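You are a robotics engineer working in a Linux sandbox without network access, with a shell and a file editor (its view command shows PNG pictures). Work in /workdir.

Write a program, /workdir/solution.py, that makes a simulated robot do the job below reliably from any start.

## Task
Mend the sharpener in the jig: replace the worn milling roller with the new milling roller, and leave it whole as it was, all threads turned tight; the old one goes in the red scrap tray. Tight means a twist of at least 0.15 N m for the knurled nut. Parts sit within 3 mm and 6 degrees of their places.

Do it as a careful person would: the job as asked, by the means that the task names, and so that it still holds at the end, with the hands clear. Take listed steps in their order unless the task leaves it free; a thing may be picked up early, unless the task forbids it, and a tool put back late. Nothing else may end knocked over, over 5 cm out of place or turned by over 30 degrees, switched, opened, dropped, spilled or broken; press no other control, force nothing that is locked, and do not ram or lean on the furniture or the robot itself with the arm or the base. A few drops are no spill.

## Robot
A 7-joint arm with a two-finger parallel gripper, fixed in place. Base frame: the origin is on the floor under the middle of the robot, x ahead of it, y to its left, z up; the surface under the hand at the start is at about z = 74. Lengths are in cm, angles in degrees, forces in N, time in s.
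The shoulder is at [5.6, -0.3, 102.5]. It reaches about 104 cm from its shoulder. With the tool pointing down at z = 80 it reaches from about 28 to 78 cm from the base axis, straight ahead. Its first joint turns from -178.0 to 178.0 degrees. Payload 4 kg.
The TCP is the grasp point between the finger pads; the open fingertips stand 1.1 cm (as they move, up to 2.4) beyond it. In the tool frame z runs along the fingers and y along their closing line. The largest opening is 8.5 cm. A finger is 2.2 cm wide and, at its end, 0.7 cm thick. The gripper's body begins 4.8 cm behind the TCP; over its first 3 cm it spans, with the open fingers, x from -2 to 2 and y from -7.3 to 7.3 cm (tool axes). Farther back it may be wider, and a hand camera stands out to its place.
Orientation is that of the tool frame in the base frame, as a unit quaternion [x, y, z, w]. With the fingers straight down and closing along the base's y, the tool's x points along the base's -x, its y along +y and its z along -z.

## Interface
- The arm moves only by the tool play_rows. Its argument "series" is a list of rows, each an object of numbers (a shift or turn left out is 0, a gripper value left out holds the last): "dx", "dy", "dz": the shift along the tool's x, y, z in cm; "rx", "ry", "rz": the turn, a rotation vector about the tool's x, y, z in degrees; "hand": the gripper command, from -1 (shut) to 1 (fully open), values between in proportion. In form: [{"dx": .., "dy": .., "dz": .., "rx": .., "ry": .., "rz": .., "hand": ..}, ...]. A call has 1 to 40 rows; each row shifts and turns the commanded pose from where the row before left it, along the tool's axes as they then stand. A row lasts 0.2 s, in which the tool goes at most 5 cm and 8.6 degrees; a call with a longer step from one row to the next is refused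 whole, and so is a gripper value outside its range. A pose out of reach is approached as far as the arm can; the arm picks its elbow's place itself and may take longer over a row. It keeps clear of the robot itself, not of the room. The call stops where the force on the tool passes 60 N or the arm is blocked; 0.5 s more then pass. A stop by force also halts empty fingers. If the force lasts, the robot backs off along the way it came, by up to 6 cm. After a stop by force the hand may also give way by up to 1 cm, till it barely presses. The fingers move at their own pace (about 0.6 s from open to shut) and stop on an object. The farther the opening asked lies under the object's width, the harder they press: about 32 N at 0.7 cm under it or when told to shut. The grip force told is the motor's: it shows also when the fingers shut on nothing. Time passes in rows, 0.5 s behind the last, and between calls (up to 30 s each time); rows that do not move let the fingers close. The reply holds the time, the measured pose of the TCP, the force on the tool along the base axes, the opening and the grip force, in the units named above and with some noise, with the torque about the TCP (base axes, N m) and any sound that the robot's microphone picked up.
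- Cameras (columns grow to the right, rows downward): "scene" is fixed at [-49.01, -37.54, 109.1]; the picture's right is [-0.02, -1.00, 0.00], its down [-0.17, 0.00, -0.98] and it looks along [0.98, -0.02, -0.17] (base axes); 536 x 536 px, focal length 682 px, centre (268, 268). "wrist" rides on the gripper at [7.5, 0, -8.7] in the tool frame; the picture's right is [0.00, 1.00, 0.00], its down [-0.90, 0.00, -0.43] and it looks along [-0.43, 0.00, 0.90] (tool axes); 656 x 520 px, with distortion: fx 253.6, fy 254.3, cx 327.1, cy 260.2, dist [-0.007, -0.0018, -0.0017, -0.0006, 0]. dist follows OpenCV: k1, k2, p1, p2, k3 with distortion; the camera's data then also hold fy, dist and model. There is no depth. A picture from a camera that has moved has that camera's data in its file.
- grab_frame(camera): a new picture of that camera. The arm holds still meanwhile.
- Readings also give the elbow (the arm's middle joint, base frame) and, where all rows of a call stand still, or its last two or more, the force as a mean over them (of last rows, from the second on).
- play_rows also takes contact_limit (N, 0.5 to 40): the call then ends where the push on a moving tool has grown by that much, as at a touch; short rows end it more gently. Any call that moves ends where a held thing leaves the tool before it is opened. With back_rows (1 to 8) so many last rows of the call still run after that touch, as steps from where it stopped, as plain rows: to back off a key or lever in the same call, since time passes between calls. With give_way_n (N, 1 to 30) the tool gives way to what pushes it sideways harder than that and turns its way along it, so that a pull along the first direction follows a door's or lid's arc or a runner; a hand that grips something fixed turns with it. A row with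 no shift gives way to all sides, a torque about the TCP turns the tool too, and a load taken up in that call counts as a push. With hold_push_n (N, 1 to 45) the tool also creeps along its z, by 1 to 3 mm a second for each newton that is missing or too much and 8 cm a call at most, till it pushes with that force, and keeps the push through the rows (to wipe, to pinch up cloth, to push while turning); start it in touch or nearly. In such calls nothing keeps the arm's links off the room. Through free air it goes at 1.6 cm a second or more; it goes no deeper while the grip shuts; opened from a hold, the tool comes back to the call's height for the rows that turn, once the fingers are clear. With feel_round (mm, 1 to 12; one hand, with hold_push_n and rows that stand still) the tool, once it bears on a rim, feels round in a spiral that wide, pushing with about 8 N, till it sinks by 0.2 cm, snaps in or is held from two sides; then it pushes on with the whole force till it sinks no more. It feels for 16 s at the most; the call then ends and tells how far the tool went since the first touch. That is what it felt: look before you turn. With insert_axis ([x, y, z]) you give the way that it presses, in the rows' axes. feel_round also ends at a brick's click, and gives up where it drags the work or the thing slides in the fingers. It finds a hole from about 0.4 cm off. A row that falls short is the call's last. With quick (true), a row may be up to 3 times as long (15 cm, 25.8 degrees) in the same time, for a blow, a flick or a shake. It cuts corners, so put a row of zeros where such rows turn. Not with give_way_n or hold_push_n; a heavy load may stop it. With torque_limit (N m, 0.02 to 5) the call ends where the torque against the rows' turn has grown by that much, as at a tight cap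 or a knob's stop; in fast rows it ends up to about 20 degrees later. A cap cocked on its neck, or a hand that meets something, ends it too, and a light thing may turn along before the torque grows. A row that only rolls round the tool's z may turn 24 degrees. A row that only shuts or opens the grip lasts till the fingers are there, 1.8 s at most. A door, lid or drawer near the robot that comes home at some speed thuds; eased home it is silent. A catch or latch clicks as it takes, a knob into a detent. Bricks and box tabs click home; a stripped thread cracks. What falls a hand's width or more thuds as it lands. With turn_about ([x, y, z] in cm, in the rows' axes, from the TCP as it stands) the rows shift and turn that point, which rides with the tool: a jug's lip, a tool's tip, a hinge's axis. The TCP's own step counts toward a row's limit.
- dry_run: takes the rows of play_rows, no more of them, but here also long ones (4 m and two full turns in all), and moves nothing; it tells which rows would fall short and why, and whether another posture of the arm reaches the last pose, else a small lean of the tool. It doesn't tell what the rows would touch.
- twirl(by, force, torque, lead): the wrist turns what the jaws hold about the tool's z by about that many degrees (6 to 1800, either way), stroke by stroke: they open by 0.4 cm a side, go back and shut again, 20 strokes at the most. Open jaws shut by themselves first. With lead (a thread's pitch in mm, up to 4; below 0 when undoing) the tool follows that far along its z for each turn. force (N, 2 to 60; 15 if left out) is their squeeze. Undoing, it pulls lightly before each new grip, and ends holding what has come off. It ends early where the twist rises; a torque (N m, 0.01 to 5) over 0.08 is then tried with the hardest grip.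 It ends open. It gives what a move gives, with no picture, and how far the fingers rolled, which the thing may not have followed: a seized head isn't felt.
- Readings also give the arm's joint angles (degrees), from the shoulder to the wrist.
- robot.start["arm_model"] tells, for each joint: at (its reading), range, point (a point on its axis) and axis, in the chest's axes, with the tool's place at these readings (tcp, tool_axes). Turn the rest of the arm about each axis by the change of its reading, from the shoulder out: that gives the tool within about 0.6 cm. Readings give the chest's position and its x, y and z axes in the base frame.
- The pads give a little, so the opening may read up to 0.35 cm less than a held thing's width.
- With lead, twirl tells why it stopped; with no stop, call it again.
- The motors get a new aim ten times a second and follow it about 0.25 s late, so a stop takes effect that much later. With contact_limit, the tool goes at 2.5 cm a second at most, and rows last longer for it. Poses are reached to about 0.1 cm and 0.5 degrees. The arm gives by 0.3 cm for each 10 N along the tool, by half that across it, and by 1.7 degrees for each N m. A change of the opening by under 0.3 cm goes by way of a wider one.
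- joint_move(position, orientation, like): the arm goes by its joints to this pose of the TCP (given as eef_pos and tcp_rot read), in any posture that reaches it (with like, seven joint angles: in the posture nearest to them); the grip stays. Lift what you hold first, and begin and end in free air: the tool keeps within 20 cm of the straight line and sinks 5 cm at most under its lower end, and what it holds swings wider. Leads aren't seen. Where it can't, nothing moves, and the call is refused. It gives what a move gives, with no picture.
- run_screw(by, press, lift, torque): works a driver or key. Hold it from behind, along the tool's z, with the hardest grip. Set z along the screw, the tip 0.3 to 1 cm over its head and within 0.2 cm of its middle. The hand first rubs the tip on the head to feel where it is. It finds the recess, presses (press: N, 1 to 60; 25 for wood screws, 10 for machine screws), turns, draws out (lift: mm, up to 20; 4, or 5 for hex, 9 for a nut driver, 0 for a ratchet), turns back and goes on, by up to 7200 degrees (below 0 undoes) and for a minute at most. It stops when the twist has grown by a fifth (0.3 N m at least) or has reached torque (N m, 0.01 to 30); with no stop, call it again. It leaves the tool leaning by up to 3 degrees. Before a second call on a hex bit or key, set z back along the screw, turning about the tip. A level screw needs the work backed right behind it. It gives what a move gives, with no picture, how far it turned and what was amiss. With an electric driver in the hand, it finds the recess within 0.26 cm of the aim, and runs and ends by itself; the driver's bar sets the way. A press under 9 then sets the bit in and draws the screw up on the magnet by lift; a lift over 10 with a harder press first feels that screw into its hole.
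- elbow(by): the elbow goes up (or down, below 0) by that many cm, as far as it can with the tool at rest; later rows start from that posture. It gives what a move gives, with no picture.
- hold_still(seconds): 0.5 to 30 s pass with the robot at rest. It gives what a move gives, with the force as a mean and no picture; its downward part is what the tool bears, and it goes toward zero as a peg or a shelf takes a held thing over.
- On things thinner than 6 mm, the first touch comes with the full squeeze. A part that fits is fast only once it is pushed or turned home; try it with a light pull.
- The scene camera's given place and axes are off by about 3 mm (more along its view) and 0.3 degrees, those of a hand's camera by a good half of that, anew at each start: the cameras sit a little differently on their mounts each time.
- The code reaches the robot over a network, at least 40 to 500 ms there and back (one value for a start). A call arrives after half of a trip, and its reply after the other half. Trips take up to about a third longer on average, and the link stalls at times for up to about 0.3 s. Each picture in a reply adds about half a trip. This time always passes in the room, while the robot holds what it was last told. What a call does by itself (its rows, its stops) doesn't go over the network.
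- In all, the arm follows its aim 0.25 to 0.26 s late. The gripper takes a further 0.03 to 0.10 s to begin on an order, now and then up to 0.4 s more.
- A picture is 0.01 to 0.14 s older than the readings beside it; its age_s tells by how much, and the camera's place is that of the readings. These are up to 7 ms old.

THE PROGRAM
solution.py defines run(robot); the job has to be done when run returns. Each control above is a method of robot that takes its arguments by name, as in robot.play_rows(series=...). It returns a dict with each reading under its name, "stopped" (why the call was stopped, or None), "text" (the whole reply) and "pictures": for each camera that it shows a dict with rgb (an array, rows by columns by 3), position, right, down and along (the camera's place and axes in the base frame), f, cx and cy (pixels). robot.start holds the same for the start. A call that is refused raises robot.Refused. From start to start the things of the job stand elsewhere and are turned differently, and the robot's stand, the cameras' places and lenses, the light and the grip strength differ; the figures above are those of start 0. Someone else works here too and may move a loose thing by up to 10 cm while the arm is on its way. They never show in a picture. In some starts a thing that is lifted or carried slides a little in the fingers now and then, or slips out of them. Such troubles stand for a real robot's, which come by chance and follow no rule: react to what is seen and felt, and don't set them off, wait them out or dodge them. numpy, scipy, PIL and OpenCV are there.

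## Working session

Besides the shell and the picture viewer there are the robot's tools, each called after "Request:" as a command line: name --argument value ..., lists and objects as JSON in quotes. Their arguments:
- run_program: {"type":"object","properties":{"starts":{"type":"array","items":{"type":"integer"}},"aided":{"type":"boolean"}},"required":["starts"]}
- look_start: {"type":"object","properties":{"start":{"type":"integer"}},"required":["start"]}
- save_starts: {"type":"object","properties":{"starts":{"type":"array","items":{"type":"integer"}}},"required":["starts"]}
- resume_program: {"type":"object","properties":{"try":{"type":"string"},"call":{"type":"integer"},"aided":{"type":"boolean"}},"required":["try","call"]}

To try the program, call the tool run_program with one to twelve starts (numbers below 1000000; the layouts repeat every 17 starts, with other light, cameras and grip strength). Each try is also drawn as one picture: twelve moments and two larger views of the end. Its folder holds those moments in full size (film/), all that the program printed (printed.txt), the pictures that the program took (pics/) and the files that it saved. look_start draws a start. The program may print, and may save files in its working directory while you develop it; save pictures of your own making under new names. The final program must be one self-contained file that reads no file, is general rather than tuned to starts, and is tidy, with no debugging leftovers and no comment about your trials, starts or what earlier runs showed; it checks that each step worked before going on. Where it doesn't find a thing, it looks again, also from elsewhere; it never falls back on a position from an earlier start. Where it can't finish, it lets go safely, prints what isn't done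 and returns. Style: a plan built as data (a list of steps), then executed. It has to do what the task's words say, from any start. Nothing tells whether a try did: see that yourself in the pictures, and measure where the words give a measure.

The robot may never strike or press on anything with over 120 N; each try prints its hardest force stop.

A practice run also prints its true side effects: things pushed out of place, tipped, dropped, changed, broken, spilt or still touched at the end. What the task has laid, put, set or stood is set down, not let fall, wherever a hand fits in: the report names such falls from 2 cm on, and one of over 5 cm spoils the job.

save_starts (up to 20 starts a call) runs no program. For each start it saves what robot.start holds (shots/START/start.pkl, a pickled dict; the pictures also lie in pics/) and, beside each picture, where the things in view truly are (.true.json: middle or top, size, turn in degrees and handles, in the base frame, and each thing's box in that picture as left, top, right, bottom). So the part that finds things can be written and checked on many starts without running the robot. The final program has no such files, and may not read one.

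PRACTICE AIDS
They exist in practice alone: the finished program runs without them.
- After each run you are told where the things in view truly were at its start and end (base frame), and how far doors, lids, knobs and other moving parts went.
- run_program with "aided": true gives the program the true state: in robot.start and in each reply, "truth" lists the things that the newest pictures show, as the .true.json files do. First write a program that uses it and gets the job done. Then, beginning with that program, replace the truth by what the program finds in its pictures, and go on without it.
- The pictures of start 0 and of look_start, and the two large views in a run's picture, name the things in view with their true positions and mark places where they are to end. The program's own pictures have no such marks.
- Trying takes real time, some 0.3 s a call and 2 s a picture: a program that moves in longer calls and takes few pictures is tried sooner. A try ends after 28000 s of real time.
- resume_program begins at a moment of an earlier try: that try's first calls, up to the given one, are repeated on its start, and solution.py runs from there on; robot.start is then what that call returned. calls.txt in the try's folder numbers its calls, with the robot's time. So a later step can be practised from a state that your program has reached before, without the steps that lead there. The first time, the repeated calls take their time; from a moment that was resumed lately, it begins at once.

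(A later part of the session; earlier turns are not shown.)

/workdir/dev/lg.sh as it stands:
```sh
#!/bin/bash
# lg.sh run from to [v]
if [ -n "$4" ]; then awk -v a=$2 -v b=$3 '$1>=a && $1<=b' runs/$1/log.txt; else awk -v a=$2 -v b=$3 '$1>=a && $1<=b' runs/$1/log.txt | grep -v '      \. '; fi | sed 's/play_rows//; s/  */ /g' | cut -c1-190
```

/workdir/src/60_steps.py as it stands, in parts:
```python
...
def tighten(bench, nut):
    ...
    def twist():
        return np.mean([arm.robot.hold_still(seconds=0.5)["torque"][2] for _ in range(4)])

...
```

```bash
cd /workdir; f() { awk -v a=$2 -v b=$3 '$1>=a && $1<=b' runs/$1/log.txt | grep '      \. ' | sed 's/play_rows/p/; s/hold_still/h/' | awk '{for(i=1;i<=NF;i++) if($i=="tz") tz=$(i+1); else if($i=="w") w=$(i+1); else if($i=="g") g=$(i+1); else if ($i=="j7") j=$(i+1); printf "%s%s:%s(%s) ", $4,$5,tz,j; if($4=="p" && $5==1) printf "[w%s g%s] ", w,g} END {print ""}' | sed 's/h0://g; s/p3://g'; }; echo 12; f 017_start12 690 950; echo; echo 10; f 017_start10 535 710; echo; echo 1; f 017_start1 505 540; dev/lg.sh 017_start15 636 660 v
```

```text
12
0.11(92) 0.10(92) 0.10(92) 0.07(92) p2:0.10(87) p2:0.11(82) p2:0.02(78) p2:0.29(73) 0.15(73) 0.05(73) 0.12(73) 0.11(73) p2:0.31(68) 0.19(68) 0.10(68) 0.18(68) 0.11(68) p2:0.36(64) 0.13(64) 0.18(64) 0.10(64) 0.14(63) p2:0.28(59) 0.19(59) 0.13(59) 0.15(59) 0.11(59) p2:0.24(54) 0.16(54) 0.13(54) 0.09(54) 0.13(54) p2:0.23(50) 0.18(50) 0.14(49) 0.06(49) 0.11(49) p2:0.19(45) 0.11(45) 0.10(45) 0.06(45) 0.06(45) p2:0.12(40) p2:-0.03(36) p2:0.26(30) 0.21(30) 0.07(30) 0.13(30) 0.10(30) p2:0.37(26) 0.15(26) 0.16(26) 0.15(26) 0.11(26) p2:0.27(21) 0.16(21) 0.13(21) 0.12(21) 0.13(21) p2:0.26(16) 0.15(16) 0.11(16) 0.12(16) 0.15(16) p2:0.16(12) p1:0.00(12) [w3.42 g0] p5:-0.01(125) p1:-0.03(124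) [w3.42 g0] p1:0.06(124) [w2.56 g25] p12:-0.12(122) p1:0.04(122) [w3.36 g0] p1:-0.02(124) [w3.36 g0] p1:0.01(124) [w2.56 g25] 0.02(124) 0.02(124) 0.01(124) 0.01(124) p2:0.23(120) 0.15(120) 0.12(120) 0.13(120) 0.14(120) p2:0.15(115) p2:0.17(111) p2:0.15(106) p2:0.05(101) p2:0.20(96) p2:0.25(92) 0.15(92) 0.15(92) 0.12(92) 0.15(92) p2:0.34(87) 0.19(87) 0.14(87) 0.15(87) 0.16(87) p2:0.29(83) 0.18(82) 0.13(82) 0.14(82) 0.12(82) p2:0.23(78) 0.19(78) 0.14(78) 0.15(78) 0.12(78) p2:0.12(72) p2:0.12(68) p2:0.00(63) p2:0.27(59) 0.12(59) 0.14(59) 0.11(58) 0.09(58) p2:0.28(54) 0.19(54) 0.14(54) 0.15(54) 0.18(54) p2:0.29(49) 0.13(49) 0.16(49) 0.13(49) 0.15(49) p2:0.26(44) 0.18(44) 0.14(44) 0.13(44) 0.12(44) p2:0.19(40) p2:0.11(35) p2:0.04(30) p2:0.12(25) p2:0.33(21) 0.22(21) 0.13(20) 0.13(20) 0.13(20) p2:0.30(16) 0.21(16) 0.17(16) 0.14(16) 0.13(16) p2:0.27(12) 0.16(12) 0.12(12) 0.15(12) 0.11(11) p1:-0.01(11) [w3.40 g0] p5:-0.04(123) p1:0.00(123) [w2.48 g23] p12:-0.03(123) p1:0.01(123) [w3.42 g0] p1:-0.03(123) [w3.42 g0] p1:0.05(123) [w2.49 g26] 0.00(123) 0.01(123) 0.05(123) 0.08(123) p2:0.37(119) 0.22(119) 0.18(118) 0.12(118) 0.15(118) p2:0.37(114) 0.22(114) 0.16(114) 0.16(114) 0.18(114) p2:0.29(109) 0.16(109) 0.16(109) 0.17(109) 0.08(109) p2:0.17(104) p2:0.16(99) p2:0.11(95) p2:0.14(90) p2:0.42(86) 0.21(86) 0.17(85) 0.16(85) 0.19(85) p2:0.32(80) 0.21(80) 0.16(80) 0.17(80) 0.15(80) p2:0.23(76) 0.18(76) 0.18(76) 0.14(76) 0.15(76) p2:0.22(71) p2:0.16(66) p2:0.11(61) p2:0.04(56) p2:0.30(52) 0.15(52) 0.14(52) 0.10(52) 0.11(52) p2:0.37(48) 0.26(48) 0.22(47) 0.17(47) 0.17(47) p2:0.32(43) 0.23(43) 0.17(43) 0.15(42) 0.16(42) p2:0.29(38) 0.21(37) 0.20(37) 0.13(37) 0.10(37) p2:0.26(33) 0.12(33) 0.12(33) 0.14(33) 0.08(33) p2:0.18(28) p2:0.09(23) p2:0.11(19) p2:0.39(14) 0.18(14) 0.11(14) 0.13(14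) 0.04(14) p2:0.27(10) 0.26(10) 0.20(9) 0.18(9) 0.18(9) p1:0.02(9) [w3.46 g0] p5:0.00(122) p1:0.00(123) [w3.46 g0] p1:-0.03(123) [w2.51 g25] p12:-0.02(116) p1:-0.01(117) [w3.40 g0] p1:0.00(124) [w3.40 g0] p1:-0.02(124) [w2.52 g27] -0.06(124) -0.08(124) -0.08(124) -0.04(124) p2:0.15(120) 0.11(119) 0.09(119) 0.07(119) 0.09(119) p2:0.41(115) 0.25(115) 0.21(115) 0.16(115) 0.20(115) p1:0.00(114) [w4.04 g0] p8:-0.02(116) p1:0.01(116) [w4.04 g0] 

10
0.17(75) 0.09(75) 0.11(75) 0.11(75) p2:0.35(70) 0.17(70) 0.10(70) 0.14(70) 0.05(70) p2:0.37(66) 0.17(66) 0.12(65) 0.11(65) 0.08(65) p2:0.40(62) 0.22(61) 0.15(61) 0.17(61) 0.12(61) p2:0.28(56) 0.19(56) 0.14(56) 0.14(56) 0.11(56) p2:0.28(51) 0.19(51) 0.12(51) 0.11(51) 0.13(51) p2:0.25(47) 0.16(47) 0.17(47) 0.10(47) 0.12(47) p2:0.17(42) p2:0.13(38) p2:0.04(33) p2:0.23(29) 0.18(29) 0.16(29) 0.12(29) 0.13(29) p2:0.35(25) 0.20(25) 0.13(25) 0.13(24) 0.14(24) p2:0.29(20) 0.18(19) 0.14(19) 0.18(19) 0.13(19) p2:0.30(15) 0.14(15) 0.15(15) 0.12(15) 0.12(15) p2:0.23(10) 0.11(10) 0.11(10) 0.10(10) 0.08(10) p2:0.20(6) 0.13(6) 0.10(6) 0.08(6) 0.12(6) p1:0.02(6) [w3.42 g0] p5:-0.03(116) p1:0.00(115) [w3.42 g0] p1:0.01(115) [w2.61 g23] p12:-0.14(113) p1:-0.03(113) [w3.41 g0] p1:-0.02(116) [w3.41 g0] p1:-0.04(116) [w2.61 g24] -0.02(116) -0.04(116) 0.02(116) -0.04(116) p2:0.20(112) 0.21(112) 0.15(111) 0.16(111) 0.16(111) p2:0.21(107) 0.17(107) 0.13(107) 0.10(107) 0.14(107) p2:0.11(102) p2:0.07(97) p2:0.29(93) 0.20(92) 0.17(92) 0.15(92) 0.12(92) p2:0.36(88) 0.19(88) 0.14(88) 0.15(88) 0.14(88) p2:0.31(83) 0.25(83) 0.18(83) 0.15(82) 0.11(82) p2:0.29(78) 0.27(78) 0.16(78) 0.11(78) 0.15(78) p2:0.25(74) 0.15(73) 0.16(73) 0.15(73) 0.11(73) p2:0.16(69) p2:0.14(64) p2:0.09(60) p2:0.29(56) 0.22(56) 0.18(56) 0.21(55) 0.18(55) p2:0.37(51) 0.23(50) 0.15(50) 0.17(50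) 0.12(50) p2:0.33(46) 0.26(46) 0.21(45) 0.12(45) 0.15(45) p2:0.28(42) 0.20(41) 0.19(41) 0.16(41) 0.14(41) p2:0.21(37) 0.11(37) 0.13(37) 0.15(37) 0.07(37) p2:0.18(32) 0.12(32) 0.08(32) 0.05(32) 0.08(32) p2:0.11(27) p2:0.22(23) 0.14(23) 0.11(23) 0.08(22) 0.11(22) p2:0.43(18) 0.23(18) 0.18(18) 0.11(18) 0.14(18) p2:0.32(14) 0.22(13) 0.18(13) 0.15(13) 0.14(13) p2:0.30(9) 0.22(9) 0.18(9) 0.13(9) 0.14(9) p2:0.28(4) 0.18(4) 0.18(4) 0.13(4) 0.18(4) p1:0.00(4) [w4.11 g0] 

1
0.12(95) 0.07(94) 0.05(94) 0.09(94) p2:0.26(90) 0.07(90) 0.10(90) 0.07(90) 0.05(90) p2:0.27(86) 0.16(86) 0.10(86) 0.10(86) 0.08(86) p2:0.30(82) 0.15(82) 0.10(82) 0.11(82) 0.11(82) p2:0.39(77) 0.17(77) 0.15(77) 0.11(77) 0.11(77) p2:0.36(73) 0.22(73) 0.21(72) 0.20(72) 0.14(72) p2:0.49(69) 0.39(68) 0.27(68) 0.18(68) 0.11(68) p1:-0.01(67) [w4.00 g0] p8:-0.01(69) 
 636 1260.0 . 3 [ 30.16 -41.84 82.39] j7 99 F [-0.21 0.16 0.02] tz 0.01 w 2.54 g 36 
 636 1260.0 push False short by [-0.06 -0.11 0.12]
 636 1260.0 PUT second nut [ 33.23 -58.65 87.7 ] t0.0 y-135.5
 637 1262.0 . 7 [ 30.34 -41.81 95.45] j7 107 F [-0.5 0.4 0.1] tz -0.03 w 2.54 g 36 
 638 1269.7 . 35 [ 33.37 -58.7 95.44] j7 -130 F [-0.7 -0.2 0.5] tz -0.02 w 2.54 g 36 
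 639 1271.3 . 5 {'contact_limit': 7.0} [ 33.36 -58.64 93.4 ] j7 -130 F [-0.5 0.1 -0.6] tz -0.03 w 2.54 g 36 
 640 1271.3 grip second nut moved [-0. 0. -0.] tip 0.2 support 0.75 ERR [ 0.04 -0.07 -0.06] true tilt 0
 641 1273.0 . 3 [ 33.19 -58.58 92.68] j7 -130 F [-0.6 0.8 -0.5] tz -0.01 w 2.54 g 36 
 642 1273.8 . 1 [ 33.18 -58.75 92.57] j7 -130 F [-0.5 -0.6 -0.4] tz -0.02 w 2.54 g 36 
 643 1274.6 . 1 [ 33.3 -58.75 92.65] j7 -130 F [-0.2 -1. 0.6] tz 0.01 w 2.54 g 35 
 644 1275.5 . 1 [ 33.27 -58.75 92.64] j7 -129 F [-1.1 -0.3 -0.6] tz -0.01 w 2.54 g 36 
 645 1276.3 . 1 {'contact_limit': 3.0} [ 33.28 -58.75 92.64] j7 -129 F [0.19 0.25 0.31] tz 0.00 w 2.54 g 36 
 646 1277.5 . 3 [ 33.28 -58.75 92.64] j7 -129 F [-0.25 0.21 0.26] tz -0.01 w 2.54 g 36 
 647 1280.5 . 16 {'contact_limit': 3.0} [ 33.33 -58.69 91.82] j7 -129 F [-0.1 -0.4 0.4] tz -0.02 w 2.54 g 36 stopped in row 12: the force on the tool changed by as much 
 648 1281.9 . 4 [ 33.35 -58.71 91.82] j7 -130 F [-1.98 0.93 2.11] tz 0.02 w 2.54 g 35 
 648 1281.9 push True short by [ 0.09 -0.06 1. ]
 648 1281.9 SEATED second nut after 1 pushes; off [ 0.09 -0.06 0.35]
 649 1282.9 . 1 [ 33.44 -58.66 91.7 ] j7 -130 F [-0.79 -0.13 0.84] tz 0.05 w 4.04 g 0 
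 650 1285.1 . 8 [ 33.43 -58.61 94.5 ] j7 -130 F [ 0.6 -0.2 -0.4] tz -0.01 w 4.04 g 0 
 651 1287.3 . 8 [ 35.51 -56.58 93.91] j7 -76 F [-1.2 -0.3 0.2] tz -0.01 w 4.04 g 0 
 653 1291.8 . 18 [ 30.4 -59.03 93.95] j7 59 F [ 0.3 0.3 -0.4] tz -0.01 w 4.04 g 0 
 654 1291.8 rate second nut 2 views 1 guesses [0.87] [ 33.22 -58.67 87.74] t0.3 y106.2 tone [0.09 0.19] ERR [0.02 0.03 0.04] true tilt 0
 654 1291.8 recognise second nut True cpu 0.1
 655 1294.8 . 10 [ 33.32 -58.61 93.91] j7 128 F [0. 0.3 0. ] tz 0.00 w 4.04 g 0 
 656 1295.6 . 1 [ 33.33 -58.63 93.92] j7 128 F [-0.3 -0.25 0.26] tz -0.03 w 4.04 g 0 
 657 1297.8 . 8 {'contact_limit': 7.0} [ 33.36 -58.7 90.81] j7 127 F [-0.6 -0.1 1. ] tz -0.01 w 4.04 g 0 
 658 1298.9 . 1 [ 33.37 -58.7 90.85] j7 127 F [0.29 0. 0.04] tz -0.02 w 3.39 g 0 
 659 1299.7 . 1 [ 33.36 -58.7 90.84] j7 127 F [0.39 0.19 0.03] tz 0.02 w 3.39 g 0 
 660 1300.5 . 1 [ 33.27 -58.68 90.84] j7 127 F [0.1 0.5 0.5] tz 0.01 w 3.46 g 0 
```

```bash
cd /workdir; ls; wc -l src/*.py; cat dev/build.sh; cat src/00_head.py src/10_geometry.py src/20_things.py
```

```text
__pycache__
dev
pics
runs
shots
solution.py
src
start0
   23 src/00_head.py
  188 src/10_geometry.py
  108 src/20_things.py
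  226 src/30_vision.py
  181 src/40_arm.py
  179 src/50_bench.py
  234 src/55_handling.py
  266 src/60_steps.py
 1405 total
#!/bin/bash
# build.sh [extra dev files...]  ("final" for the plain program)
cd /workdir
if [ "$1" = final ]; then cat src/[0-9]*.py > solution.py; else cat src/[0-9]*.py dev/trace.py "$@" > solution.py; fi
python -m py_compile solution.py && wc -l solution.py
"""Replace the worn milling roller of the sharpener that stands in the jig.

Every thing is described by a few prisms. Their edges are fitted to the wrist camera's pictures,
on the table as well as between the fingers. The job is the list PLAN; each of its steps looks
where its part is, brings it to its goal and checks the result. A step that goes wrong starts
over from whatever is then seen.

Lengths are in cm and angles in degrees; a pose is a 4 x 4 matrix in the base frame.
"""
from collections import namedtuple
from itertools import islice, product

import cv2
import numpy as np
from scipy import ndimage
from scipy.spatial.transform import Rotation

UP = np.array([0.0, 0.0, 1.0])


class Trouble(Exception):
    """A step went wrong in a way that a fresh attempt may cure."""


# ---------------------------------------------------------------------------------------------
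# Poses and shapes
# ---------------------------------------------------------------------------------------------

def shift(x=0.0, y=0.0, z=0.0):
    pose = np.eye(4)
    pose[:3, 3] = x, y, z
    return pose


def turn(x=0.0, y=0.0, z=0.0):
    """The pose that turns by a rotation vector."""
    pose = np.eye(4)
    pose[:3, :3] = cv2.Rodrigues(np.radians([x, y, z]).astype(float))[0]
    return pose


def nudge(step):
    return shift(*step[:3]) @ turn(*step[3:6])


def inverse(pose):
    return np.linalg.inv(pose)


def apply(pose, points):
    return np.asarray(points, float) @ pose[:3, :3].T + pose[:3, 3]


def placed(pose, position):
    """The same orientation at another position."""
    pose = pose.copy()
    pose[:3, 3] = position
    return pose


def raised(pose, height):
    return shift(z=height) @ pose


def pivoted(pose, frame, step):
    """The pose after a motion that is given in another frame."""
    return frame @ nudge(step) @ inverse(frame) @ pose


def rotation_of(pose):
    return Rotation.from_matrix(pose[:3, :3]).as_rotvec(degrees=True)


def heading(vector):
    return np.degrees(np.arctan2(vector[1], vector[0]))


def yaw_of(pose):
    return heading(pose[:3, 0])


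def tilt_of(pose):
    return np.degrees(np.arccos(np.clip(pose[2, 2], -1, 1)))


def wrap(angle, period=360.0):
    return (angle + period / 2) % period - period / 2


def within(pose, goal, distance, angle):
    error = inverse(goal) @ pose
    return np.linalg.norm(error[:3, 3]) < distance and np.linalg.norm(rotation_of(error)) < angle


def apart(one, other):
    """Level distance between two poses."""
    return np.linalg.norm(one[:2, 3] - other[:2, 3])


def unit(vectors):
    return vectors / np.maximum(np.linalg.norm(vectors, axis=-1, keepdims=True), 1e-9)


def grid(*axes):
    return np.array(list(product(*axes)), float)


def around(extent, step):
    """Evenly spaced values on both sides of 0."""
    return step * np.arange(-round(extent / step), round(extent / step) + 1)


# An upright prism over a rectangle with half sides a, b and corner radius r, centred at x, y.
# A "solid" shows edges and fills room, a "shell" only shows edges, a "bulk" only fills room, and
# a "hole" shows its rims.
Prism = namedtuple("Prism", "a b r z0 z1 x y role", defaults=(0.0, 0.0, "solid"))


def cylinder(r, z0, z1, x=0.0, y=0.0, role="solid"):
    return Prism(r, r, r, z0, z1, x, y, role)


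def outline(prism, step):
    """Points round a prism's base, and the outward normals there."""
    points, normals = [], []
    arc = int(np.clip(round(prism.r * 1.6 / step), 4, 12)) if prism.r > 0.1 else 0
    a, b = prism.a - prism.r, prism.b - prism.r
    corners = np.array([[a, b], [-a, b], [-a, -b], [a, -b], [a, b]])
    for k in range(4):
        side = round(np.linalg.norm(corners[k + 1] - corners[k]) / step)
        angles = np.r_[(np.arange(arc) + 0.5) / max(arc, 1), np.ones(side)]
        share = np.r_[np.zeros(arc), (np.arange(side) + 0.5) / max(side, 1)]
        normal = np.c_[np.cos((k + angles) * np.pi / 2), np.sin((k + angles) * np.pi / 2)]
        points.append(corners[k] + np.outer(share, corners[k + 1] - corners[k]) + prism.r * normal)
        normals.append(normal)
    return np.vstack(points) + [prism.x, prism.y], np.vstack(normals)


class Shape:
    """A rigid thing made of prisms, in its own frame."""

    def __init__(self, *prisms, step=0.3):
        self.prisms, self.step = prisms, step
        self.outlines = [outline(prism, step) for prism in prisms]
        self.filled = np.array([p[:7] for p in prisms if p.role in ("solid", "bulk")])
        self.skin = np.vstack([
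            np.c_[points, np.full(len(points), z)]
            for prism, (points, _) in zip(prisms, self.outlines) if prism.role != "hole"
            for z in np.linspace(prism.z0, prism.z1, 2 + int((prism.z1 - prism.z0) / 2 / step))])
        self.middle = (self.skin.min(0) + self.skin.max(0)) / 2
        self.radius = np.linalg.norm(self.skin - self.middle, axis=1).max()

    def distance(self, points):
        """Signed distance of points from the shape."""
        a, b, r, z0, z1, x, y = self.filled.T
        u = np.abs(points[..., 0, None] - x) - (a - r)
        v = np.abs(points[..., 1, None] - y) - (b - r)
        side = np.hypot(np.maximum(u, 0), np.maximum(v, 0)) + np.minimum(np.maximum(u, v), 0) - r
        end = np.maximum(z0 - points[..., 2, None], points[..., 2, None] - z1)
        outside = np.hypot(np.maximum(side, 0), np.maximum(end, 0))
        return (outside + np.minimum(np.maximum(side, end), 0)).min(-1)

    def hides(self, points, eye):
        """Which points the shape hides from the eye."""
        rays = unit(eye - points)
        nearest = np.einsum("ij,ij->i", self.middle - points, rays)
        miss = np.linalg.norm(points + nearest[:, None] * rays - self.middle, axis=1)
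        travel = np.maximum(nearest - self.radius, 0.08)
        end = np.minimum(nearest + self.radius, np.linalg.norm(eye - points, axis=1))
        hidden = np.zeros(len(points), bool)
        going = np.flatnonzero((miss < self.radius) & (travel < end))
        while len(going):
            gap = self.distance(points[going] + travel[going, None] * rays[going])
            hidden[going] = gap < -0.012
            travel[going] += np.maximum(gap, 0.12)
            going = going[~hidden[going] & (travel[going] < end[going])]
        return hidden

    def edges(self, eye):
        """Points on the edges that show from the eye, and the tangents there."""
        found = []
        for prism, (points, normals) in zip(self.prisms, self.outlines):
            if prism.role == "bulk":
                continue
            facing = np.einsum("ij,ij->i", normals, eye[:2] - points) > 0
            tangents = np.c_[-normals[:, 1], normals[:, 0], np.zeros(len(points))]
            for z, in_view in ((prism.z1, eye[2] > prism.z1), (prism.z0, eye[2] < prism.z0)):
                shown = in_view | (facing & (prism.role != "hole"))
                found.append((np.c_[points, np.full(len(points), z)][shown], tangents[shown]))
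            if prism.role != "hole":
                count = max(2, round((prism.z1 - prism.z0) / self.step))
                heights = prism.z0 + (np.arange(count) + 0.5) / count * (prism.z1 - prism.z0)
                for k in np.flatnonzero(facing != np.roll(facing, 1)):
                    graze = np.tile((points[k] + points[k - 1]) / 2, (count, 1))
                    found.append((np.c_[graze, heights], np.tile(UP, (count, 1))))
        points, tangents = (np.vstack(part) for part in zip(*found))
        shown = ~self.hides(points, eye)
        return points[shown], tangents[shown]


def gap_between(shape, pose, others):
    """The least distance of a shape from other (shape, pose) pairs; below 0 where they overlap."""
    skin, gap = apply(pose, shape.skin), 5.0
    for other, at in others:
        local = apply(inverse(at), skin)
        local = local[np.linalg.norm(local - other.middle, axis=1) < other.radius + gap]
        if len(local):
            theirs = apply(inverse(pose) @ at, other.skin)
            gap = min(gap, other.distance(local).min(), shape.distance(theirs).min())
    return gap



# ---------------------------------------------------------------------------------------------
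# The things of the job, and the hand
# ---------------------------------------------------------------------------------------------

STUD_X, STUD_TOP = 4.0, 14.2
PIN_Y, PIN_TOP = 1.1, 10.8
STUD_HOLES = [(-STUD_X, 0.0), (STUD_X, 0.0)]

JIG = Shape(Prism(7.8, 5.2, 0, 0, 0.8), Prism(6.0, 3.9, 0.3, 0.8, 2.8), step=0.4)
BODY = Shape(Prism(4.8, 2.7, 0.8, 0.9, 6.0, role="bulk"), cylinder(2.0, 6.0, 6.7),
             *[Prism(0.8, 2.7, 0.8, 2.8, 10.9, x) for x, _ in STUD_HOLES],
             *[cylinder(0.28, 10.9, STUD_TOP, x) for x, _ in STUD_HOLES],
             *[Prism(3.2, 0.1, 0, 10.7, 10.9, 0, y, "bulk") for y in (-2.5, 2.5)])
RING = Shape(Prism(4.9, 2.9, 0.8, 0, 0.8), cylinder(1.9, 0, 0.8, role="hole"),
             *[cylinder(0.33, 0, 0.8, x, role="hole") for x, _ in STUD_HOLES])
TOP = Shape(Prism(4.9, 2.9, 0.8, 0, 1.4), cylinder(1.38, 1.4, 2.6), cylinder(0.78, 0, 2.6, role="hole"),
            *[cylinder(0.33, 0, 1.4, x, role="hole") for x, _ in STUD_HOLES])
NUT = Shape(cylinder(0.68, 0, 1.25), cylinder(1.28, 1.25, 2.4), cylinder(0.32, 0, 2.4, role="hole"), step=0.2)
ROLLER = Shape(cylinder(0.7, 0, 5.0), cylinder(0.55, 5.0, 5.8), cylinder(0.73, 4.85, 5.15, role="bulk"), step=0.2)
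HOLDER = Shape(Prism(3.0, 3.0, 0, 0, 1.4), cylinder(0.17, 1.4, 3.2, role="bulk"))
TRAY = Shape(Prism(6.5, 5.0, 0.9, 0.5, 2.7, role="shell"), Prism(6.2, 4.7, 0.7, 0.4, 2.7, role="hole"),
             Prism(6.2, 4.7, 0.7, 0, 0.4, role="bulk"),
             *[Prism(0.14, 4.3, 0, 0, 2.7, x, 0, "bulk") for x in (-6.35, 6.35)],
             *[Prism(5.8, 0.14, 0, 0, 2.7, 0, y, "bulk") for y in (-4.85, 4.85)], step=0.4)

CARRIER, BOSS_TOP, HOLDER_SEAT, TRAY_FLOOR, TRAY_INSIDE = 6.7, 2.6, 1.4, 0.4, (6.4, 4.9)
RING_HOME, TOP_HOME = shift(z=10.9), shift(z=11.7)
ROLLER_HOMES = [shift(0, y, CARRIER) for y in (-PIN_Y, PIN_Y)]
NUT_HOMES = [shift(x, y, 13.1) for x, y in STUD_HOLES]
PITCH, THREAD_LENGTH = 0.1, 0.6
SHARPENER = Shape(*[prism._replace(x=prism.x + at[0, 3], z0=prism.z0 + at[2, 3], z1=prism.z1 + at[2, 3])
                    for shape, at in [(JIG, np.eye(4)), (TOP, TOP_HOME), *[(NUT, at) for at in NUT_HOMES]]
                    for prism in shape.prisms], Prism(4.8, 2.7, 0.8, 0.9, 11.7, role="bulk"), step=0.4)

# Where the fingers take a part: its width there, the height of the grip on a standing and on a
# lying part, how far the tips reach past it, and the shifts along the part that are worth trying.
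Grip = namedtuple("Grip", "width height waist bite shifts")

# period: the turn after which it looks the same (0 if round); rests: the tilts at which it comes
# to rest; warmth, lightness: the ranges of its colour; proof: the support that its edges must find.
Kind = namedtuple("Kind", "shape period rests warmth lightness proof grip", defaults=(None,))

GREY, ANY = (-0.3, 0.25), (0.0, 2.0)
SHARPENER_KIND = Kind(SHARPENER, 180, (0,), (-1, 1), ANY, 0.35)
JIG_KIND, BODY_KIND = SHARPENER_KIND._replace(shape=JIG), SHARPENER_KIND._replace(shape=BODY)
TRAY_KIND = Kind(TRAY, 180, (0,), (0.35, 1), ANY, 0.5)
HOLDER_KIND = Kind(HOLDER, 90, (0,), (0.2, 0.7), ANY, 0.5)
NUT_KIND = Kind(NUT, 0, (0, 65, 90, 180), GREY, (0, 0.65), 0.45, Grip(2.55, 1.85, 1.8, 0.5, (0,)))
TOP_KIND = Kind(TOP, 180, (0, 90, 180), GREY, (0.4, 2), 0.5, Grip(5.8, 0.7, 0.7, 0.52, (0, -1.5, 1.5, -3, 3)))
RING_KIND = Kind(RING, 180, (0,), GREY, (0.25, 2), 0.5, Grip(5.8, 0.4, 0.4, 0.28, (0, -1.5, 1.5, -3, 3)))
WORN_KIND = Kind(ROLLER, 0, (0, 90, 180), (0.3, 1), ANY, 0.4, Grip(1.38, 5.0, 3.4, 0.6, (0,)))
NEW_KIND = WORN_KIND._replace(warmth=(-0.4, 0.55))


class Thing:
    """A thing of the job: where it was last seen, and where it belongs on the sharpener's body."""

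    def __init__(self, name, kind, home=None):
        self.name, self.kind, self.shape, self.home = name, kind, kind.shape, home
        self.pose = None
        self.mounted = False

    @property
    def middle(self):
        return apply(self.pose, self.shape.middle)


def orientations(kind, tilts):
    """Orientations that cover all the ways in which a thing can lie at these tilts."""
    fine = np.degrees(0.8 / kind.shape.radius)
    spins = np.arange(0, kind.period, fine) if kind.period else [0]
    for tilt in tilts:
        count = max(1, round(360 * np.sin(np.radians(tilt)) / max(fine, 25 if kind.period else 0)))
        for bearing, spin in product(np.arange(count) * 360 / count, spins):
            yield turn(z=bearing) @ turn(y=tilt) @ turn(z=spin - bearing)


def likest(kind, pose, former):
    """Of the poses in which a thing looks the same, the one nearest to a former pose."""
    spin = yaw_of(inverse(pose) @ former)
    return pose @ turn(z=kind.period * round(spin / kind.period) if kind.period else 0)


def resting(shape, orientation, point):
    """The pose in which a shape's middle is over a point and its lowest spot is level with it."""
    middle = apply(orientation, shape.middle)
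    return placed(orientation, point - [middle[0], middle[1], apply(orientation, shape.skin)[:, 2].min()])


FULL_OPENING = 8.5
WRIST = Shape(cylinder(4.3, -31, -7.3), Prism(1.5, 2.0, 0, -10.8, -6.6, -3.9),
              Prism(1.9, 1.7, 0, -10.5, -6.8, 7.5), Prism(2.4, 5.0, 0, -14.6, -11.5, 5.5), step=1.0)


def fingertip(opening):
    """How far the fingertips stand beyond the TCP; they swing forward as they close."""
    return np.sqrt(5.71 ** 2 - (opening / 2 - 0.54) ** 2) - 3.24


def fingers(opening):
    """Pads, links and palm in the tool frame."""
    tip, half = fingertip(opening), opening / 2
    return Shape(Prism(2.0, 5.5 + 0.22 * opening, 0, -8.0, -4.8),
                 *[Prism(1.1, 0.37, 0, tip - 3.8, tip, 0, side * (half + 0.37)) for side in (-1, 1)],
                 *[Prism(1.5, 0.7, 0, tip - 5.0, tip - 3.0, 0, side * (half + 1.2)) for side in (-1, 1)],
                 *[Prism(2.0, 2.1, 0, -4.8, tip - 4.0, 0, side * (0.7 * half + 2.3)) for side in (-1, 1)], step=0.5)
```

```bash
cd /workdir; cat src/30_vision.py src/40_arm.py
```

```text
# ---------------------------------------------------------------------------------------------
# Seeing
# ---------------------------------------------------------------------------------------------

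FAINTEST_EDGE = 0.015
DIRECTIONS = 8
MOUNT_SPREAD, FIXED = (0.2, 0.2, 0.3, 0.25, 0.25, 0.25), (1e-4,) * 6
REACHES = (6, 4, 2.5, 1.5)     # pixels within which edges are sought, round by round

# Placed shapes that move as one, the frame that they move in, and how far they may be off in it.
Group = namedtuple("Group", "members frame spread")


def camera_pose(picture):
    left, _, right = np.linalg.svd(np.array([picture["right"], picture["down"], picture["along"]]).T)
    pose = shift(*picture["position"])
    pose[:3, :3] = left @ right
    return pose


def sample(image, pixels):
    pixels = pixels.astype(np.float32)
    return cv2.remap(image, pixels[..., 0], pixels[..., 1], cv2.INTER_LINEAR, borderMode=cv2.BORDER_REPLICATE)


def edge_strength(dx, dy, nx, ny):
    """How much more the colour changes across a line with this normal than along it."""
    return np.sqrt(np.mean((dx * nx + dy * ny) ** 2, -1)) - np.sqrt(np.mean((dx * ny - dy * nx) ** 2, -1))


class View:
    """A picture of the wrist camera, with the places of camera and fingers."""

    def __init__(self, picture, mount, correction, opening):
        self.picture = picture
        self.tool = camera_pose(picture) @ inverse(mount)
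        self.camera = camera_pose(picture) @ correction
        self.fingers = fingers(opening)
        self.colour = cv2.GaussianBlur(picture["rgb"].astype(np.float32), (0, 0), 0.7)
        level = cv2.GaussianBlur(self.colour.mean(2), (0, 0), 3)[..., None] + 30
        self.dx = cv2.Sobel(self.colour, -1, 1, 0, scale=1 / 8) / level
        self.dy = cv2.Sobel(self.colour, -1, 0, 1, scale=1 / 8) / level
        self.size = np.array(self.colour.shape[1::-1])
        self.areas = None

    def project(self, points):
        local = apply(inverse(self.camera), points)
        depth = np.maximum(local[..., 2], 0.5)
        x, y = np.clip(local[..., 0] / depth, -3, 3), np.clip(local[..., 1] / depth, -3, 3)
        lens, square = self.picture, x * x + y * y
        k1, k2, p1, p2, _ = lens.get("dist", np.zeros(5))
        gain = 1 + square * (k1 + k2 * square) + 2 * p1 * y + 2 * p2 * x
        return np.stack([lens["f"] * (x * gain + p2 * square) + lens["cx"],
                         lens.get("fy", lens["f"]) * (y * gain + p1 * square) + lens["cy"]], -1)

    def scale_at(self, point):
        """Pixels for each cm."""
        return self.picture["f"] / np.linalg.norm(point - self.camera[:3, 3])

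    def shows(self, points, others):
        """Which points lie in the picture, hidden neither by the fingers nor by the others."""
        pixels = self.project(points)
        shown = np.all((pixels > 4) & (pixels < self.size - 5), axis=1)
        for shape, pose in [(self.fingers, self.tool), *others]:
            back = inverse(pose)
            shown[shown] = ~shape.hides(apply(back, points[shown]), apply(back, self.camera[:3, 3]))
        return shown

    def edges(self, shape, pose, others=None):
        """Points on a placed shape's edges and their normals in the picture; with others, those that show."""
        points, tangents = shape.edges(apply(inverse(pose), self.camera[:3, 3]))
        points, tangents = apply(pose, points), tangents @ pose[:3, :3].T
        along = self.project(points + 0.05 * tangents) - self.project(points)
        shown = np.linalg.norm(along, axis=1) > 0.04
        if others is not None:
            shown &= self.shows(points, others)
        return points[shown], unit(along[shown, ::-1] * [1, -1])

    def match(self, points, normals, reach):
        """How many pixels along its normal the picture's edge lies from each point; nan for none."""
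        if not len(points):
            return np.zeros(0)
        steps = np.arange(-reach - 0.5, reach + 0.6, 0.5)
        pixels = self.project(points)[:, None] + steps[:, None] * normals[:, None]
        nx, ny = normals.T[:, :, None, None]
        dx, dy = sample(self.dx, pixels), sample(self.dy, pixels)
        slope = np.sqrt(np.mean((dx * nx + dy * ny) ** 2, -1))
        before, here, after = slope[:, :-2], slope[:, 1:-1], slope[:, 2:]
        strength = edge_strength(dx, dy, nx, ny)[:, 1:-1]
        peaks = (here >= before) & (here > after) & (strength > FAINTEST_EDGE)
        merit = peaks * np.sqrt(np.abs(strength)) / (1 + (steps[1:-1] / reach) ** 2)
        best = np.arange(len(points)), merit.argmax(1)
        bend = np.minimum(before[best] - 2 * here[best] + after[best], -1e-9)
        offsets = steps[1:-1][best[1]] + 0.25 * (before[best] - after[best]) / bend
        return np.where(peaks[best], offsets, np.nan)

    def edge_maps(self, others, slack):
        """For each direction, how near each pixel is to an edge that the others don't account for."""
        unknown = np.ones(self.size[::-1], np.uint8)
        for prism, (points, _) in zip(self.fingers.prisms, self.fingers.outlines):
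            corners = np.vstack([np.c_[points, np.full(len(points), z)] for z in (prism.z0, prism.z1)])
            cv2.fillConvexPoly(unknown, cv2.convexHull(self.project(apply(self.tool, corners)).astype(np.int32)), 0)
        for index, other in enumerate(others):
            points, normals = self.edges(*other, without(others, index))
            for pixel, along in zip(self.project(points), 2.5 * normals[:, ::-1] * [1, -1]):
                cv2.line(unknown, np.rint(pixel - along).astype(int), np.rint(pixel + along).astype(int), 0, 2)
        unknown[[0, -1]] = unknown[:, [0, -1]] = 0
        disc = cv2.getStructuringElement(cv2.MORPH_ELLIPSE, (2 * slack + 1,) * 2)
        maps = []
        for angle in np.arange(DIRECTIONS) * np.pi / DIRECTIONS:
            strength = edge_strength(self.dx, self.dy, np.float32(np.cos(angle)), np.float32(np.sin(angle)))
            strength = np.clip(strength / FAINTEST_EDGE - 0.6, 0, None)
            maps.append(cv2.dilate(unknown * strength / (1 + strength), disc))
        return maps - 0.7 * np.mean(maps, 0)

    def plain_areas(self, points):
        """For each point, the number of the edgeless area of the picture in which it lies; 0 on an edge."""
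        if self.areas is None:
            self.areas = ndimage.label(np.hypot(self.dx, self.dy).max(2) < 3 * FAINTEST_EDGE)[0]
        columns, rows = np.clip(np.rint(self.project(points)), 0, self.size - 1).astype(int).T
        return self.areas[rows, columns]

    def levers(self, frame, points, normals):
        """Pixels that the points move along their normals for each of a frame's six small motions."""
        here = self.project(points)
        pull = np.stack([np.sum((self.project(points + 0.01 * axis) - here) * normals, 1) / 0.01
                         for axis in frame[:3, :3].T], 1)
        return np.c_[pull, np.radians(np.cross(apply(inverse(frame), points), pull))]


def without(items, index):
    return items[:index] + items[index + 1:]


def best_first(rated):
    return sorted(rated, key=lambda pair: -pair[0])


def fit(views, groups, others, reaches=REACHES, mount_spread=FIXED):
    """Move groups, and the camera on its mount, till the edges lie on those of the pictures.

    Returns each group's motion and the camera's; the views keep the latter.
    """
    spread = np.concatenate([group.spread for group in groups] + [mount_spread])
    state = np.zeros(len(spread))
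    cameras = [view.camera for view in views]
    motions = [np.eye(4)] * len(groups)
    owners = [k for k, group in enumerate(groups) for _ in group.members]
    for reach in reaches:
        members = [(shape, motion @ pose) for group, motion in zip(groups, motions) for shape, pose in group.members]
        levers, offsets = [], []
        for view, (index, k) in product(views, enumerate(owners)):
            points, normals = view.edges(*members[index], without(members, index) + others)
            found = view.match(points, normals, reach)
            points, normals = points[np.isfinite(found)], normals[np.isfinite(found)]
            lever = np.zeros((len(points), len(state)))
            lever[:, 6 * k:6 * k + 6] = view.levers(groups[k].frame @ shift(*state[6 * k:6 * k + 3]), points, normals)
            lever[:, -6:] = -view.levers(view.camera, points, normals)
            levers.append(lever)
            offsets.append(found[np.isfinite(found)])
        levers, offsets = np.vstack(levers), np.concatenate(offsets)
        step = np.zeros(len(state))
        for width in np.geomspace(reach, max(reach / 4, 0.4), 8):
            weighted = levers.T / (1 + ((offsets - levers @ step) / width) ** 2)
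            step = np.linalg.solve(weighted @ levers + np.diag(spread ** -2.0), weighted @ offsets - state / spread ** 2)
        state += step
        motions = [group.frame @ nudge(state[6 * k:]) @ inverse(group.frame) for k, group in enumerate(groups)]
        for view, camera in zip(views, cameras):
            view.camera = camera @ nudge(state[-6:])
    return motions, nudge(state[-6:])


def fitted(views, shape, pose, frame, spread, others, reaches=REACHES):
    """The pose of a single shape, fitted to the pictures."""
    return fit(views, [Group([(shape, pose)], frame, spread)], others, reaches)[0][0] @ pose


def support(views, shape, pose, others):
    """The share of a placed shape's visible edges that the pictures bear out."""
    found = np.concatenate([view.match(*view.edges(shape, pose, others), 1.5) for view in views])
    found = np.nan_to_num(found, nan=9.0)
    return np.sum(1 / (1 + found ** 4)) / max(len(found), 20 * len(views))


def tone(views, shape, pose, others):
    """The colour at a placed shape: its warmth (red over blue), and its lightness beside the table's."""
    colours = []
    for view in views:
        points = apply(pose, shape.middle + 0.85 * (shape.skin - shape.middle))
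        points = points[view.shows(points, others)]
        if len(points):
            colours.append(sample(view.colour, view.project(points)[None])[0] / np.percentile(view.colour, 80))
    if not colours:
        return np.nan, np.nan
    red, green, blue = np.vstack(colours).T
    return np.median((red - blue) / (red + blue + 0.05)), np.median(green)


def scan(views, shape, turns, centres, shifts, others, count):
    """The likeliest poses of a shape that rests, in one of some orientations, near one of some points."""
    maps = [view.edge_maps(others, max(1, round(0.25 * view.scale_at(np.mean(centres, 0))))) for view in views]
    rated = []
    for orientation, centre in product(list(turns), centres):
        pose, scores = resting(shape, orientation, centre), 0
        for view, edge_map in zip(views, maps):
            points, normals = view.edges(shape, pose)
            some = slice(None, None, 1 + len(points) // 80)
            columns, rows = np.clip(np.rint(view.project(points[some] + shifts[:, None])), 0, view.size - 1).astype(int).T
            directions = np.rint(np.arctan2(normals[some, 1], normals[some, 0]) / np.pi * DIRECTIONS).astype(int)
            scores = scores + edge_map[directions[:, None] % DIRECTIONS, rows, columns].mean(0)
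        rated.append((scores.max(), shift(*shifts[scores.argmax()]) @ pose))
    return [pose for _, pose in best_first(rated)[:count]]


def red_spot(picture, height):
    """Where the largest red patch of a picture lies at a height, or None."""
    red, green, blue = cv2.GaussianBlur(picture["rgb"], (0, 0), 1).astype(float).transpose(2, 0, 1)
    labels, count = ndimage.label(red > 2.4 * np.maximum(green, blue) + 15)
    if count == 0:
        return None
    row, column = np.argwhere(labels == 1 + np.bincount(labels.ravel())[1:].argmax()).mean(0)
    camera = camera_pose(picture)
    ray = camera[:3, :3] @ [column - picture["cx"], row - picture["cy"], picture["f"]]
    return camera[:3, 3] + ray * (height - camera[2, 3]) / ray[2] if ray[2] < 0 else None


# ---------------------------------------------------------------------------------------------
# The arm
# ---------------------------------------------------------------------------------------------

DOWN = turn(x=180)
ROW_KEYS = ("dx", "dy", "dz", "rx", "ry", "rz")
ROW_TURN, ROW_ROLL, CALL_ROWS = 8.0, 24.0, 40
FAST, LOADED, CAREFUL, SLOW = 4.0, 2.0, 0.4, 0.12     # cm for each row
TOUCH, BUMP = 3.0, 7.0                                # N
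YIELD = 0.05                                          # cm for each N
MOST_TWIST = 160
SQUEEZE = 1.0


def split(tool):
    """A tool's orientation as a lean from straight down (a rotation vector) and a yaw."""
    lean = unit(np.cross(-UP, tool[:3, 2])) * (180 - tilt_of(tool))
    return lean, yaw_of(turn(*-lean) @ tool)


def rows_along(poses):
    steps = [inverse(here) @ there for here, there in zip(poses, poses[1:])]
    return [dict(zip(ROW_KEYS, map(float, [*step[:3, 3], *rotation_of(step)]))) for step in steps]


class Arm:
    """The robot's arm, moved by poses. Its aim is the commanded pose, from which rows go on."""

    def __init__(self, robot):
        self.robot, self.reading = robot, robot.start
        self.aim = self.pose
        self.load = None
        self.mount = inverse(self.pose) @ camera_pose(robot.start["pictures"]["wrist"])
        self.correction = np.eye(4)
        joints = robot.start["arm_model"]["point"] @ np.array(robot.start["chest axes"]) + robot.start["chest position"]
        self.base, self.shoulder, elbow, wrist = joints[[0, 1, 3, 5]]
        self.hand_length = np.linalg.norm(wrist - self.pose[:3, 3])
        self.span = np.linalg.norm(elbow - self.shoulder) + np.linalg.norm(wrist - elbow)

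    @property
    def pose(self):
        pose = shift(*self.reading["eef_pos"])
        pose[:3, :3] = Rotation.from_quat(self.reading["tcp_rot"]).as_matrix()
        return pose

    @property
    def opening(self):
        return self.reading["width"]

    @property
    def side(self):
        """To which side the tool is twisted: 1 or -1."""
        return np.copysign(1, self.twist(self.aim))

    def wrist(self, tool):
        return tool[:3, 3] - self.hand_length * tool[:3, 2]

    def bearing(self, point):
        return heading(point - self.base)

    def twist(self, tool):
        """How far the camera's side of the tool is turned from facing outward."""
        return wrap(split(tool)[1] - self.bearing(self.wrist(tool)))

    def reaches(self, tool):
        stretch = np.linalg.norm(self.wrist(tool) - self.shoulder) / self.span
        return 0.44 < stretch < 0.985 and abs(self.twist(tool)) < MOST_TWIST

    def can_pass(self, *goals):
        """Whether the joints allow the way through these poses, as a dry run tells."""
        poses = [self.aim]
        for goal in goals:
            poses += self.path(poses[-1], goal, FAST)[::-3][::-1]
        return "would fall short" not in self.robot.dry_run(series=rows_along(poses)[:CALL_ROWS])

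    def strain(self, tool):
        """A cost that prefers the tool upright, with wrist and camera on the robot's side."""
        outward = unit((tool[:3, 3] - self.base) * [1, 1, 0])
        return ((180 - tilt_of(tool)) ** 2 / 30 + 60 * max(0, -tool[:3, 2] @ outward)
                + abs(abs(self.twist(tool)) - 135) / 30)

    def path(self, start, goal, step):
        """Poses along the straight way to a goal, turning the way round that the wrist allows."""
        (lean, yaw), (final_lean, final_yaw) = split(start), split(goal)
        swing = wrap(final_yaw - yaw)
        if abs(swing) > 10:
            swing = self.twist(goal) - self.twist(start)
            swing += wrap(self.bearing(self.wrist(goal)) - self.bearing(self.wrist(start)))
        way = goal[:3, 3] - start[:3, 3]
        turning = np.hypot(swing, np.linalg.norm(final_lean - lean))
        count = 1 + int(max(np.linalg.norm(way) / step, turning / ROW_TURN))
        return [placed(turn(*lean + share * (final_lean - lean)) @ turn(z=yaw + share * swing) @ DOWN,
                       start[:3, 3] + share * way) for share in np.linspace(0, 1, count + 1)]

    def play(self, rows, **limits):
        """Play rows; tells whether one of the limits ended them."""
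        for first in range(0, len(rows), CALL_ROWS):
            self.reading = self.robot.play_rows(series=rows[first:first + CALL_ROWS], **limits)
            if self.reading["stopped"]:
                self.aim = self.pose
                break
        stopped = self.reading["stopped"] or ""
        if self.load and ("left the tool" in stopped or self.opening < self.load - 0.65 * SQUEEZE):
            self.load = None
            raise Trouble("the part slipped out of the fingers")
        if stopped and not limits:
            raise Trouble(f"the arm was stopped: {stopped}")
        return bool(stopped)

    def follow(self, poses, **limits):
        self.aim = poses[-1]
        stopped = self.play(rows_along(poses), **limits)
        if not within(self.pose, self.aim, 1.2, 6):
            self.aim = self.pose
            raise Trouble("the arm fell short of its way")
        return stopped

    def move(self, goal, step=FAST):
        self.follow(self.path(self.aim, goal, min(step, LOADED) if self.load else step))

    def feel(self, goal, step, force):
        """Go toward a pose till the push on the tool grows by a force; tells whether it did."""
        poses = self.path(self.aim, goal, step)
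        touched = self.follow(poses, contact_limit=force)
        if touched:
            way = unit(goal[:3, 3] - poses[0][:3, 3])
            nearest = min(poses, key=lambda pose: np.linalg.norm(pose[:3, 3] - self.pose[:3, 3]))
            self.aim = shift(*way * (way @ (self.pose - nearest)[:3, 3])) @ nearest
        return touched

    def pause(self, then=()):
        """Go on through some poses and stand still; gives the mean force on the tool."""
        poses = [self.aim, *then]
        self.follow(poses + poses[-1:] * 3)
        return np.array(self.reading["mean force"])

    def settle(self, goal, tolerance=0.06):
        """Get to a pose in free air, taking up what the arm falls short of its aim."""
        for _ in range(4):
            if within(self.pose, goal, tolerance, 6 * tolerance):
                return
            lag = inverse(self.aim) @ self.pose
            self.aim = self.aim @ nudge(0.6 * np.r_[lag[:3, 3], rotation_of(lag)])
            self.move(goal, CAREFUL)

    def push(self, goal, step, force):
        """Go to a pose, on through brief knocks, unless a lasting force stands against it; tells whether one does."""
        free, way, reached = self.pause(), unit((goal - self.aim)[:3, 3]), -np.inf
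        while way @ (goal - self.aim)[:3, 3] > 0 and self.feel(goal, step, force):
            felt = self.pause([shift(*force * YIELD * way) @ self.aim]) - free
            before, reached = reached, way @ self.pose[:3, 3]
            if -felt @ way > 0.6 * force or np.linalg.norm(felt) > force + BUMP or reached < before + 0.03:
                return True
        return (free - self.pause()) @ way > 0.6 * force

    def wiggle(self, point, size=0.16):
        """Rub what the tool holds round and twist it to and fro about the plumb line through a point."""
        phase = np.linspace(0, 8 * np.pi, 37)
        steps = np.c_[np.cos(phase), np.sin(phase), np.zeros((len(phase), 3)), 8 * np.sin(1.6 * phase)]
        steps *= size * np.sqrt(np.abs(np.sin(phase / 8)))[:, None]
        self.pause([pivoted(raised(self.aim, -0.1), shift(*point), step) for step in steps])

    def roll(self, angle, lead=0.0, step=ROW_ROLL, **limits):
        """Turn the upright tool anticlockwise as seen from above, rising by the lead for each turn."""
        angles = np.linspace(0, angle, 2 + int(abs(angle) / step - 1e-6))
        return self.follow([self.aim @ shift(z=-lead * at / 360) @ turn(z=-at) for at in angles], **limits)

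    def open(self, opening):
        self.load = None
        self.play([{"hand": float(np.clip(2 * opening / FULL_OPENING - 1, -1, 1))}])

    def close_on(self, width):
        self.open(width - SQUEEZE)
        if abs(self.opening - width + 0.1) > 0.45:
            raise Trouble("the fingers didn't close on the part")

    def look(self):
        picture = self.robot.grab_frame(camera="wrist")["pictures"]["wrist"]
        return View(picture, self.mount, self.correction, self.opening)
```

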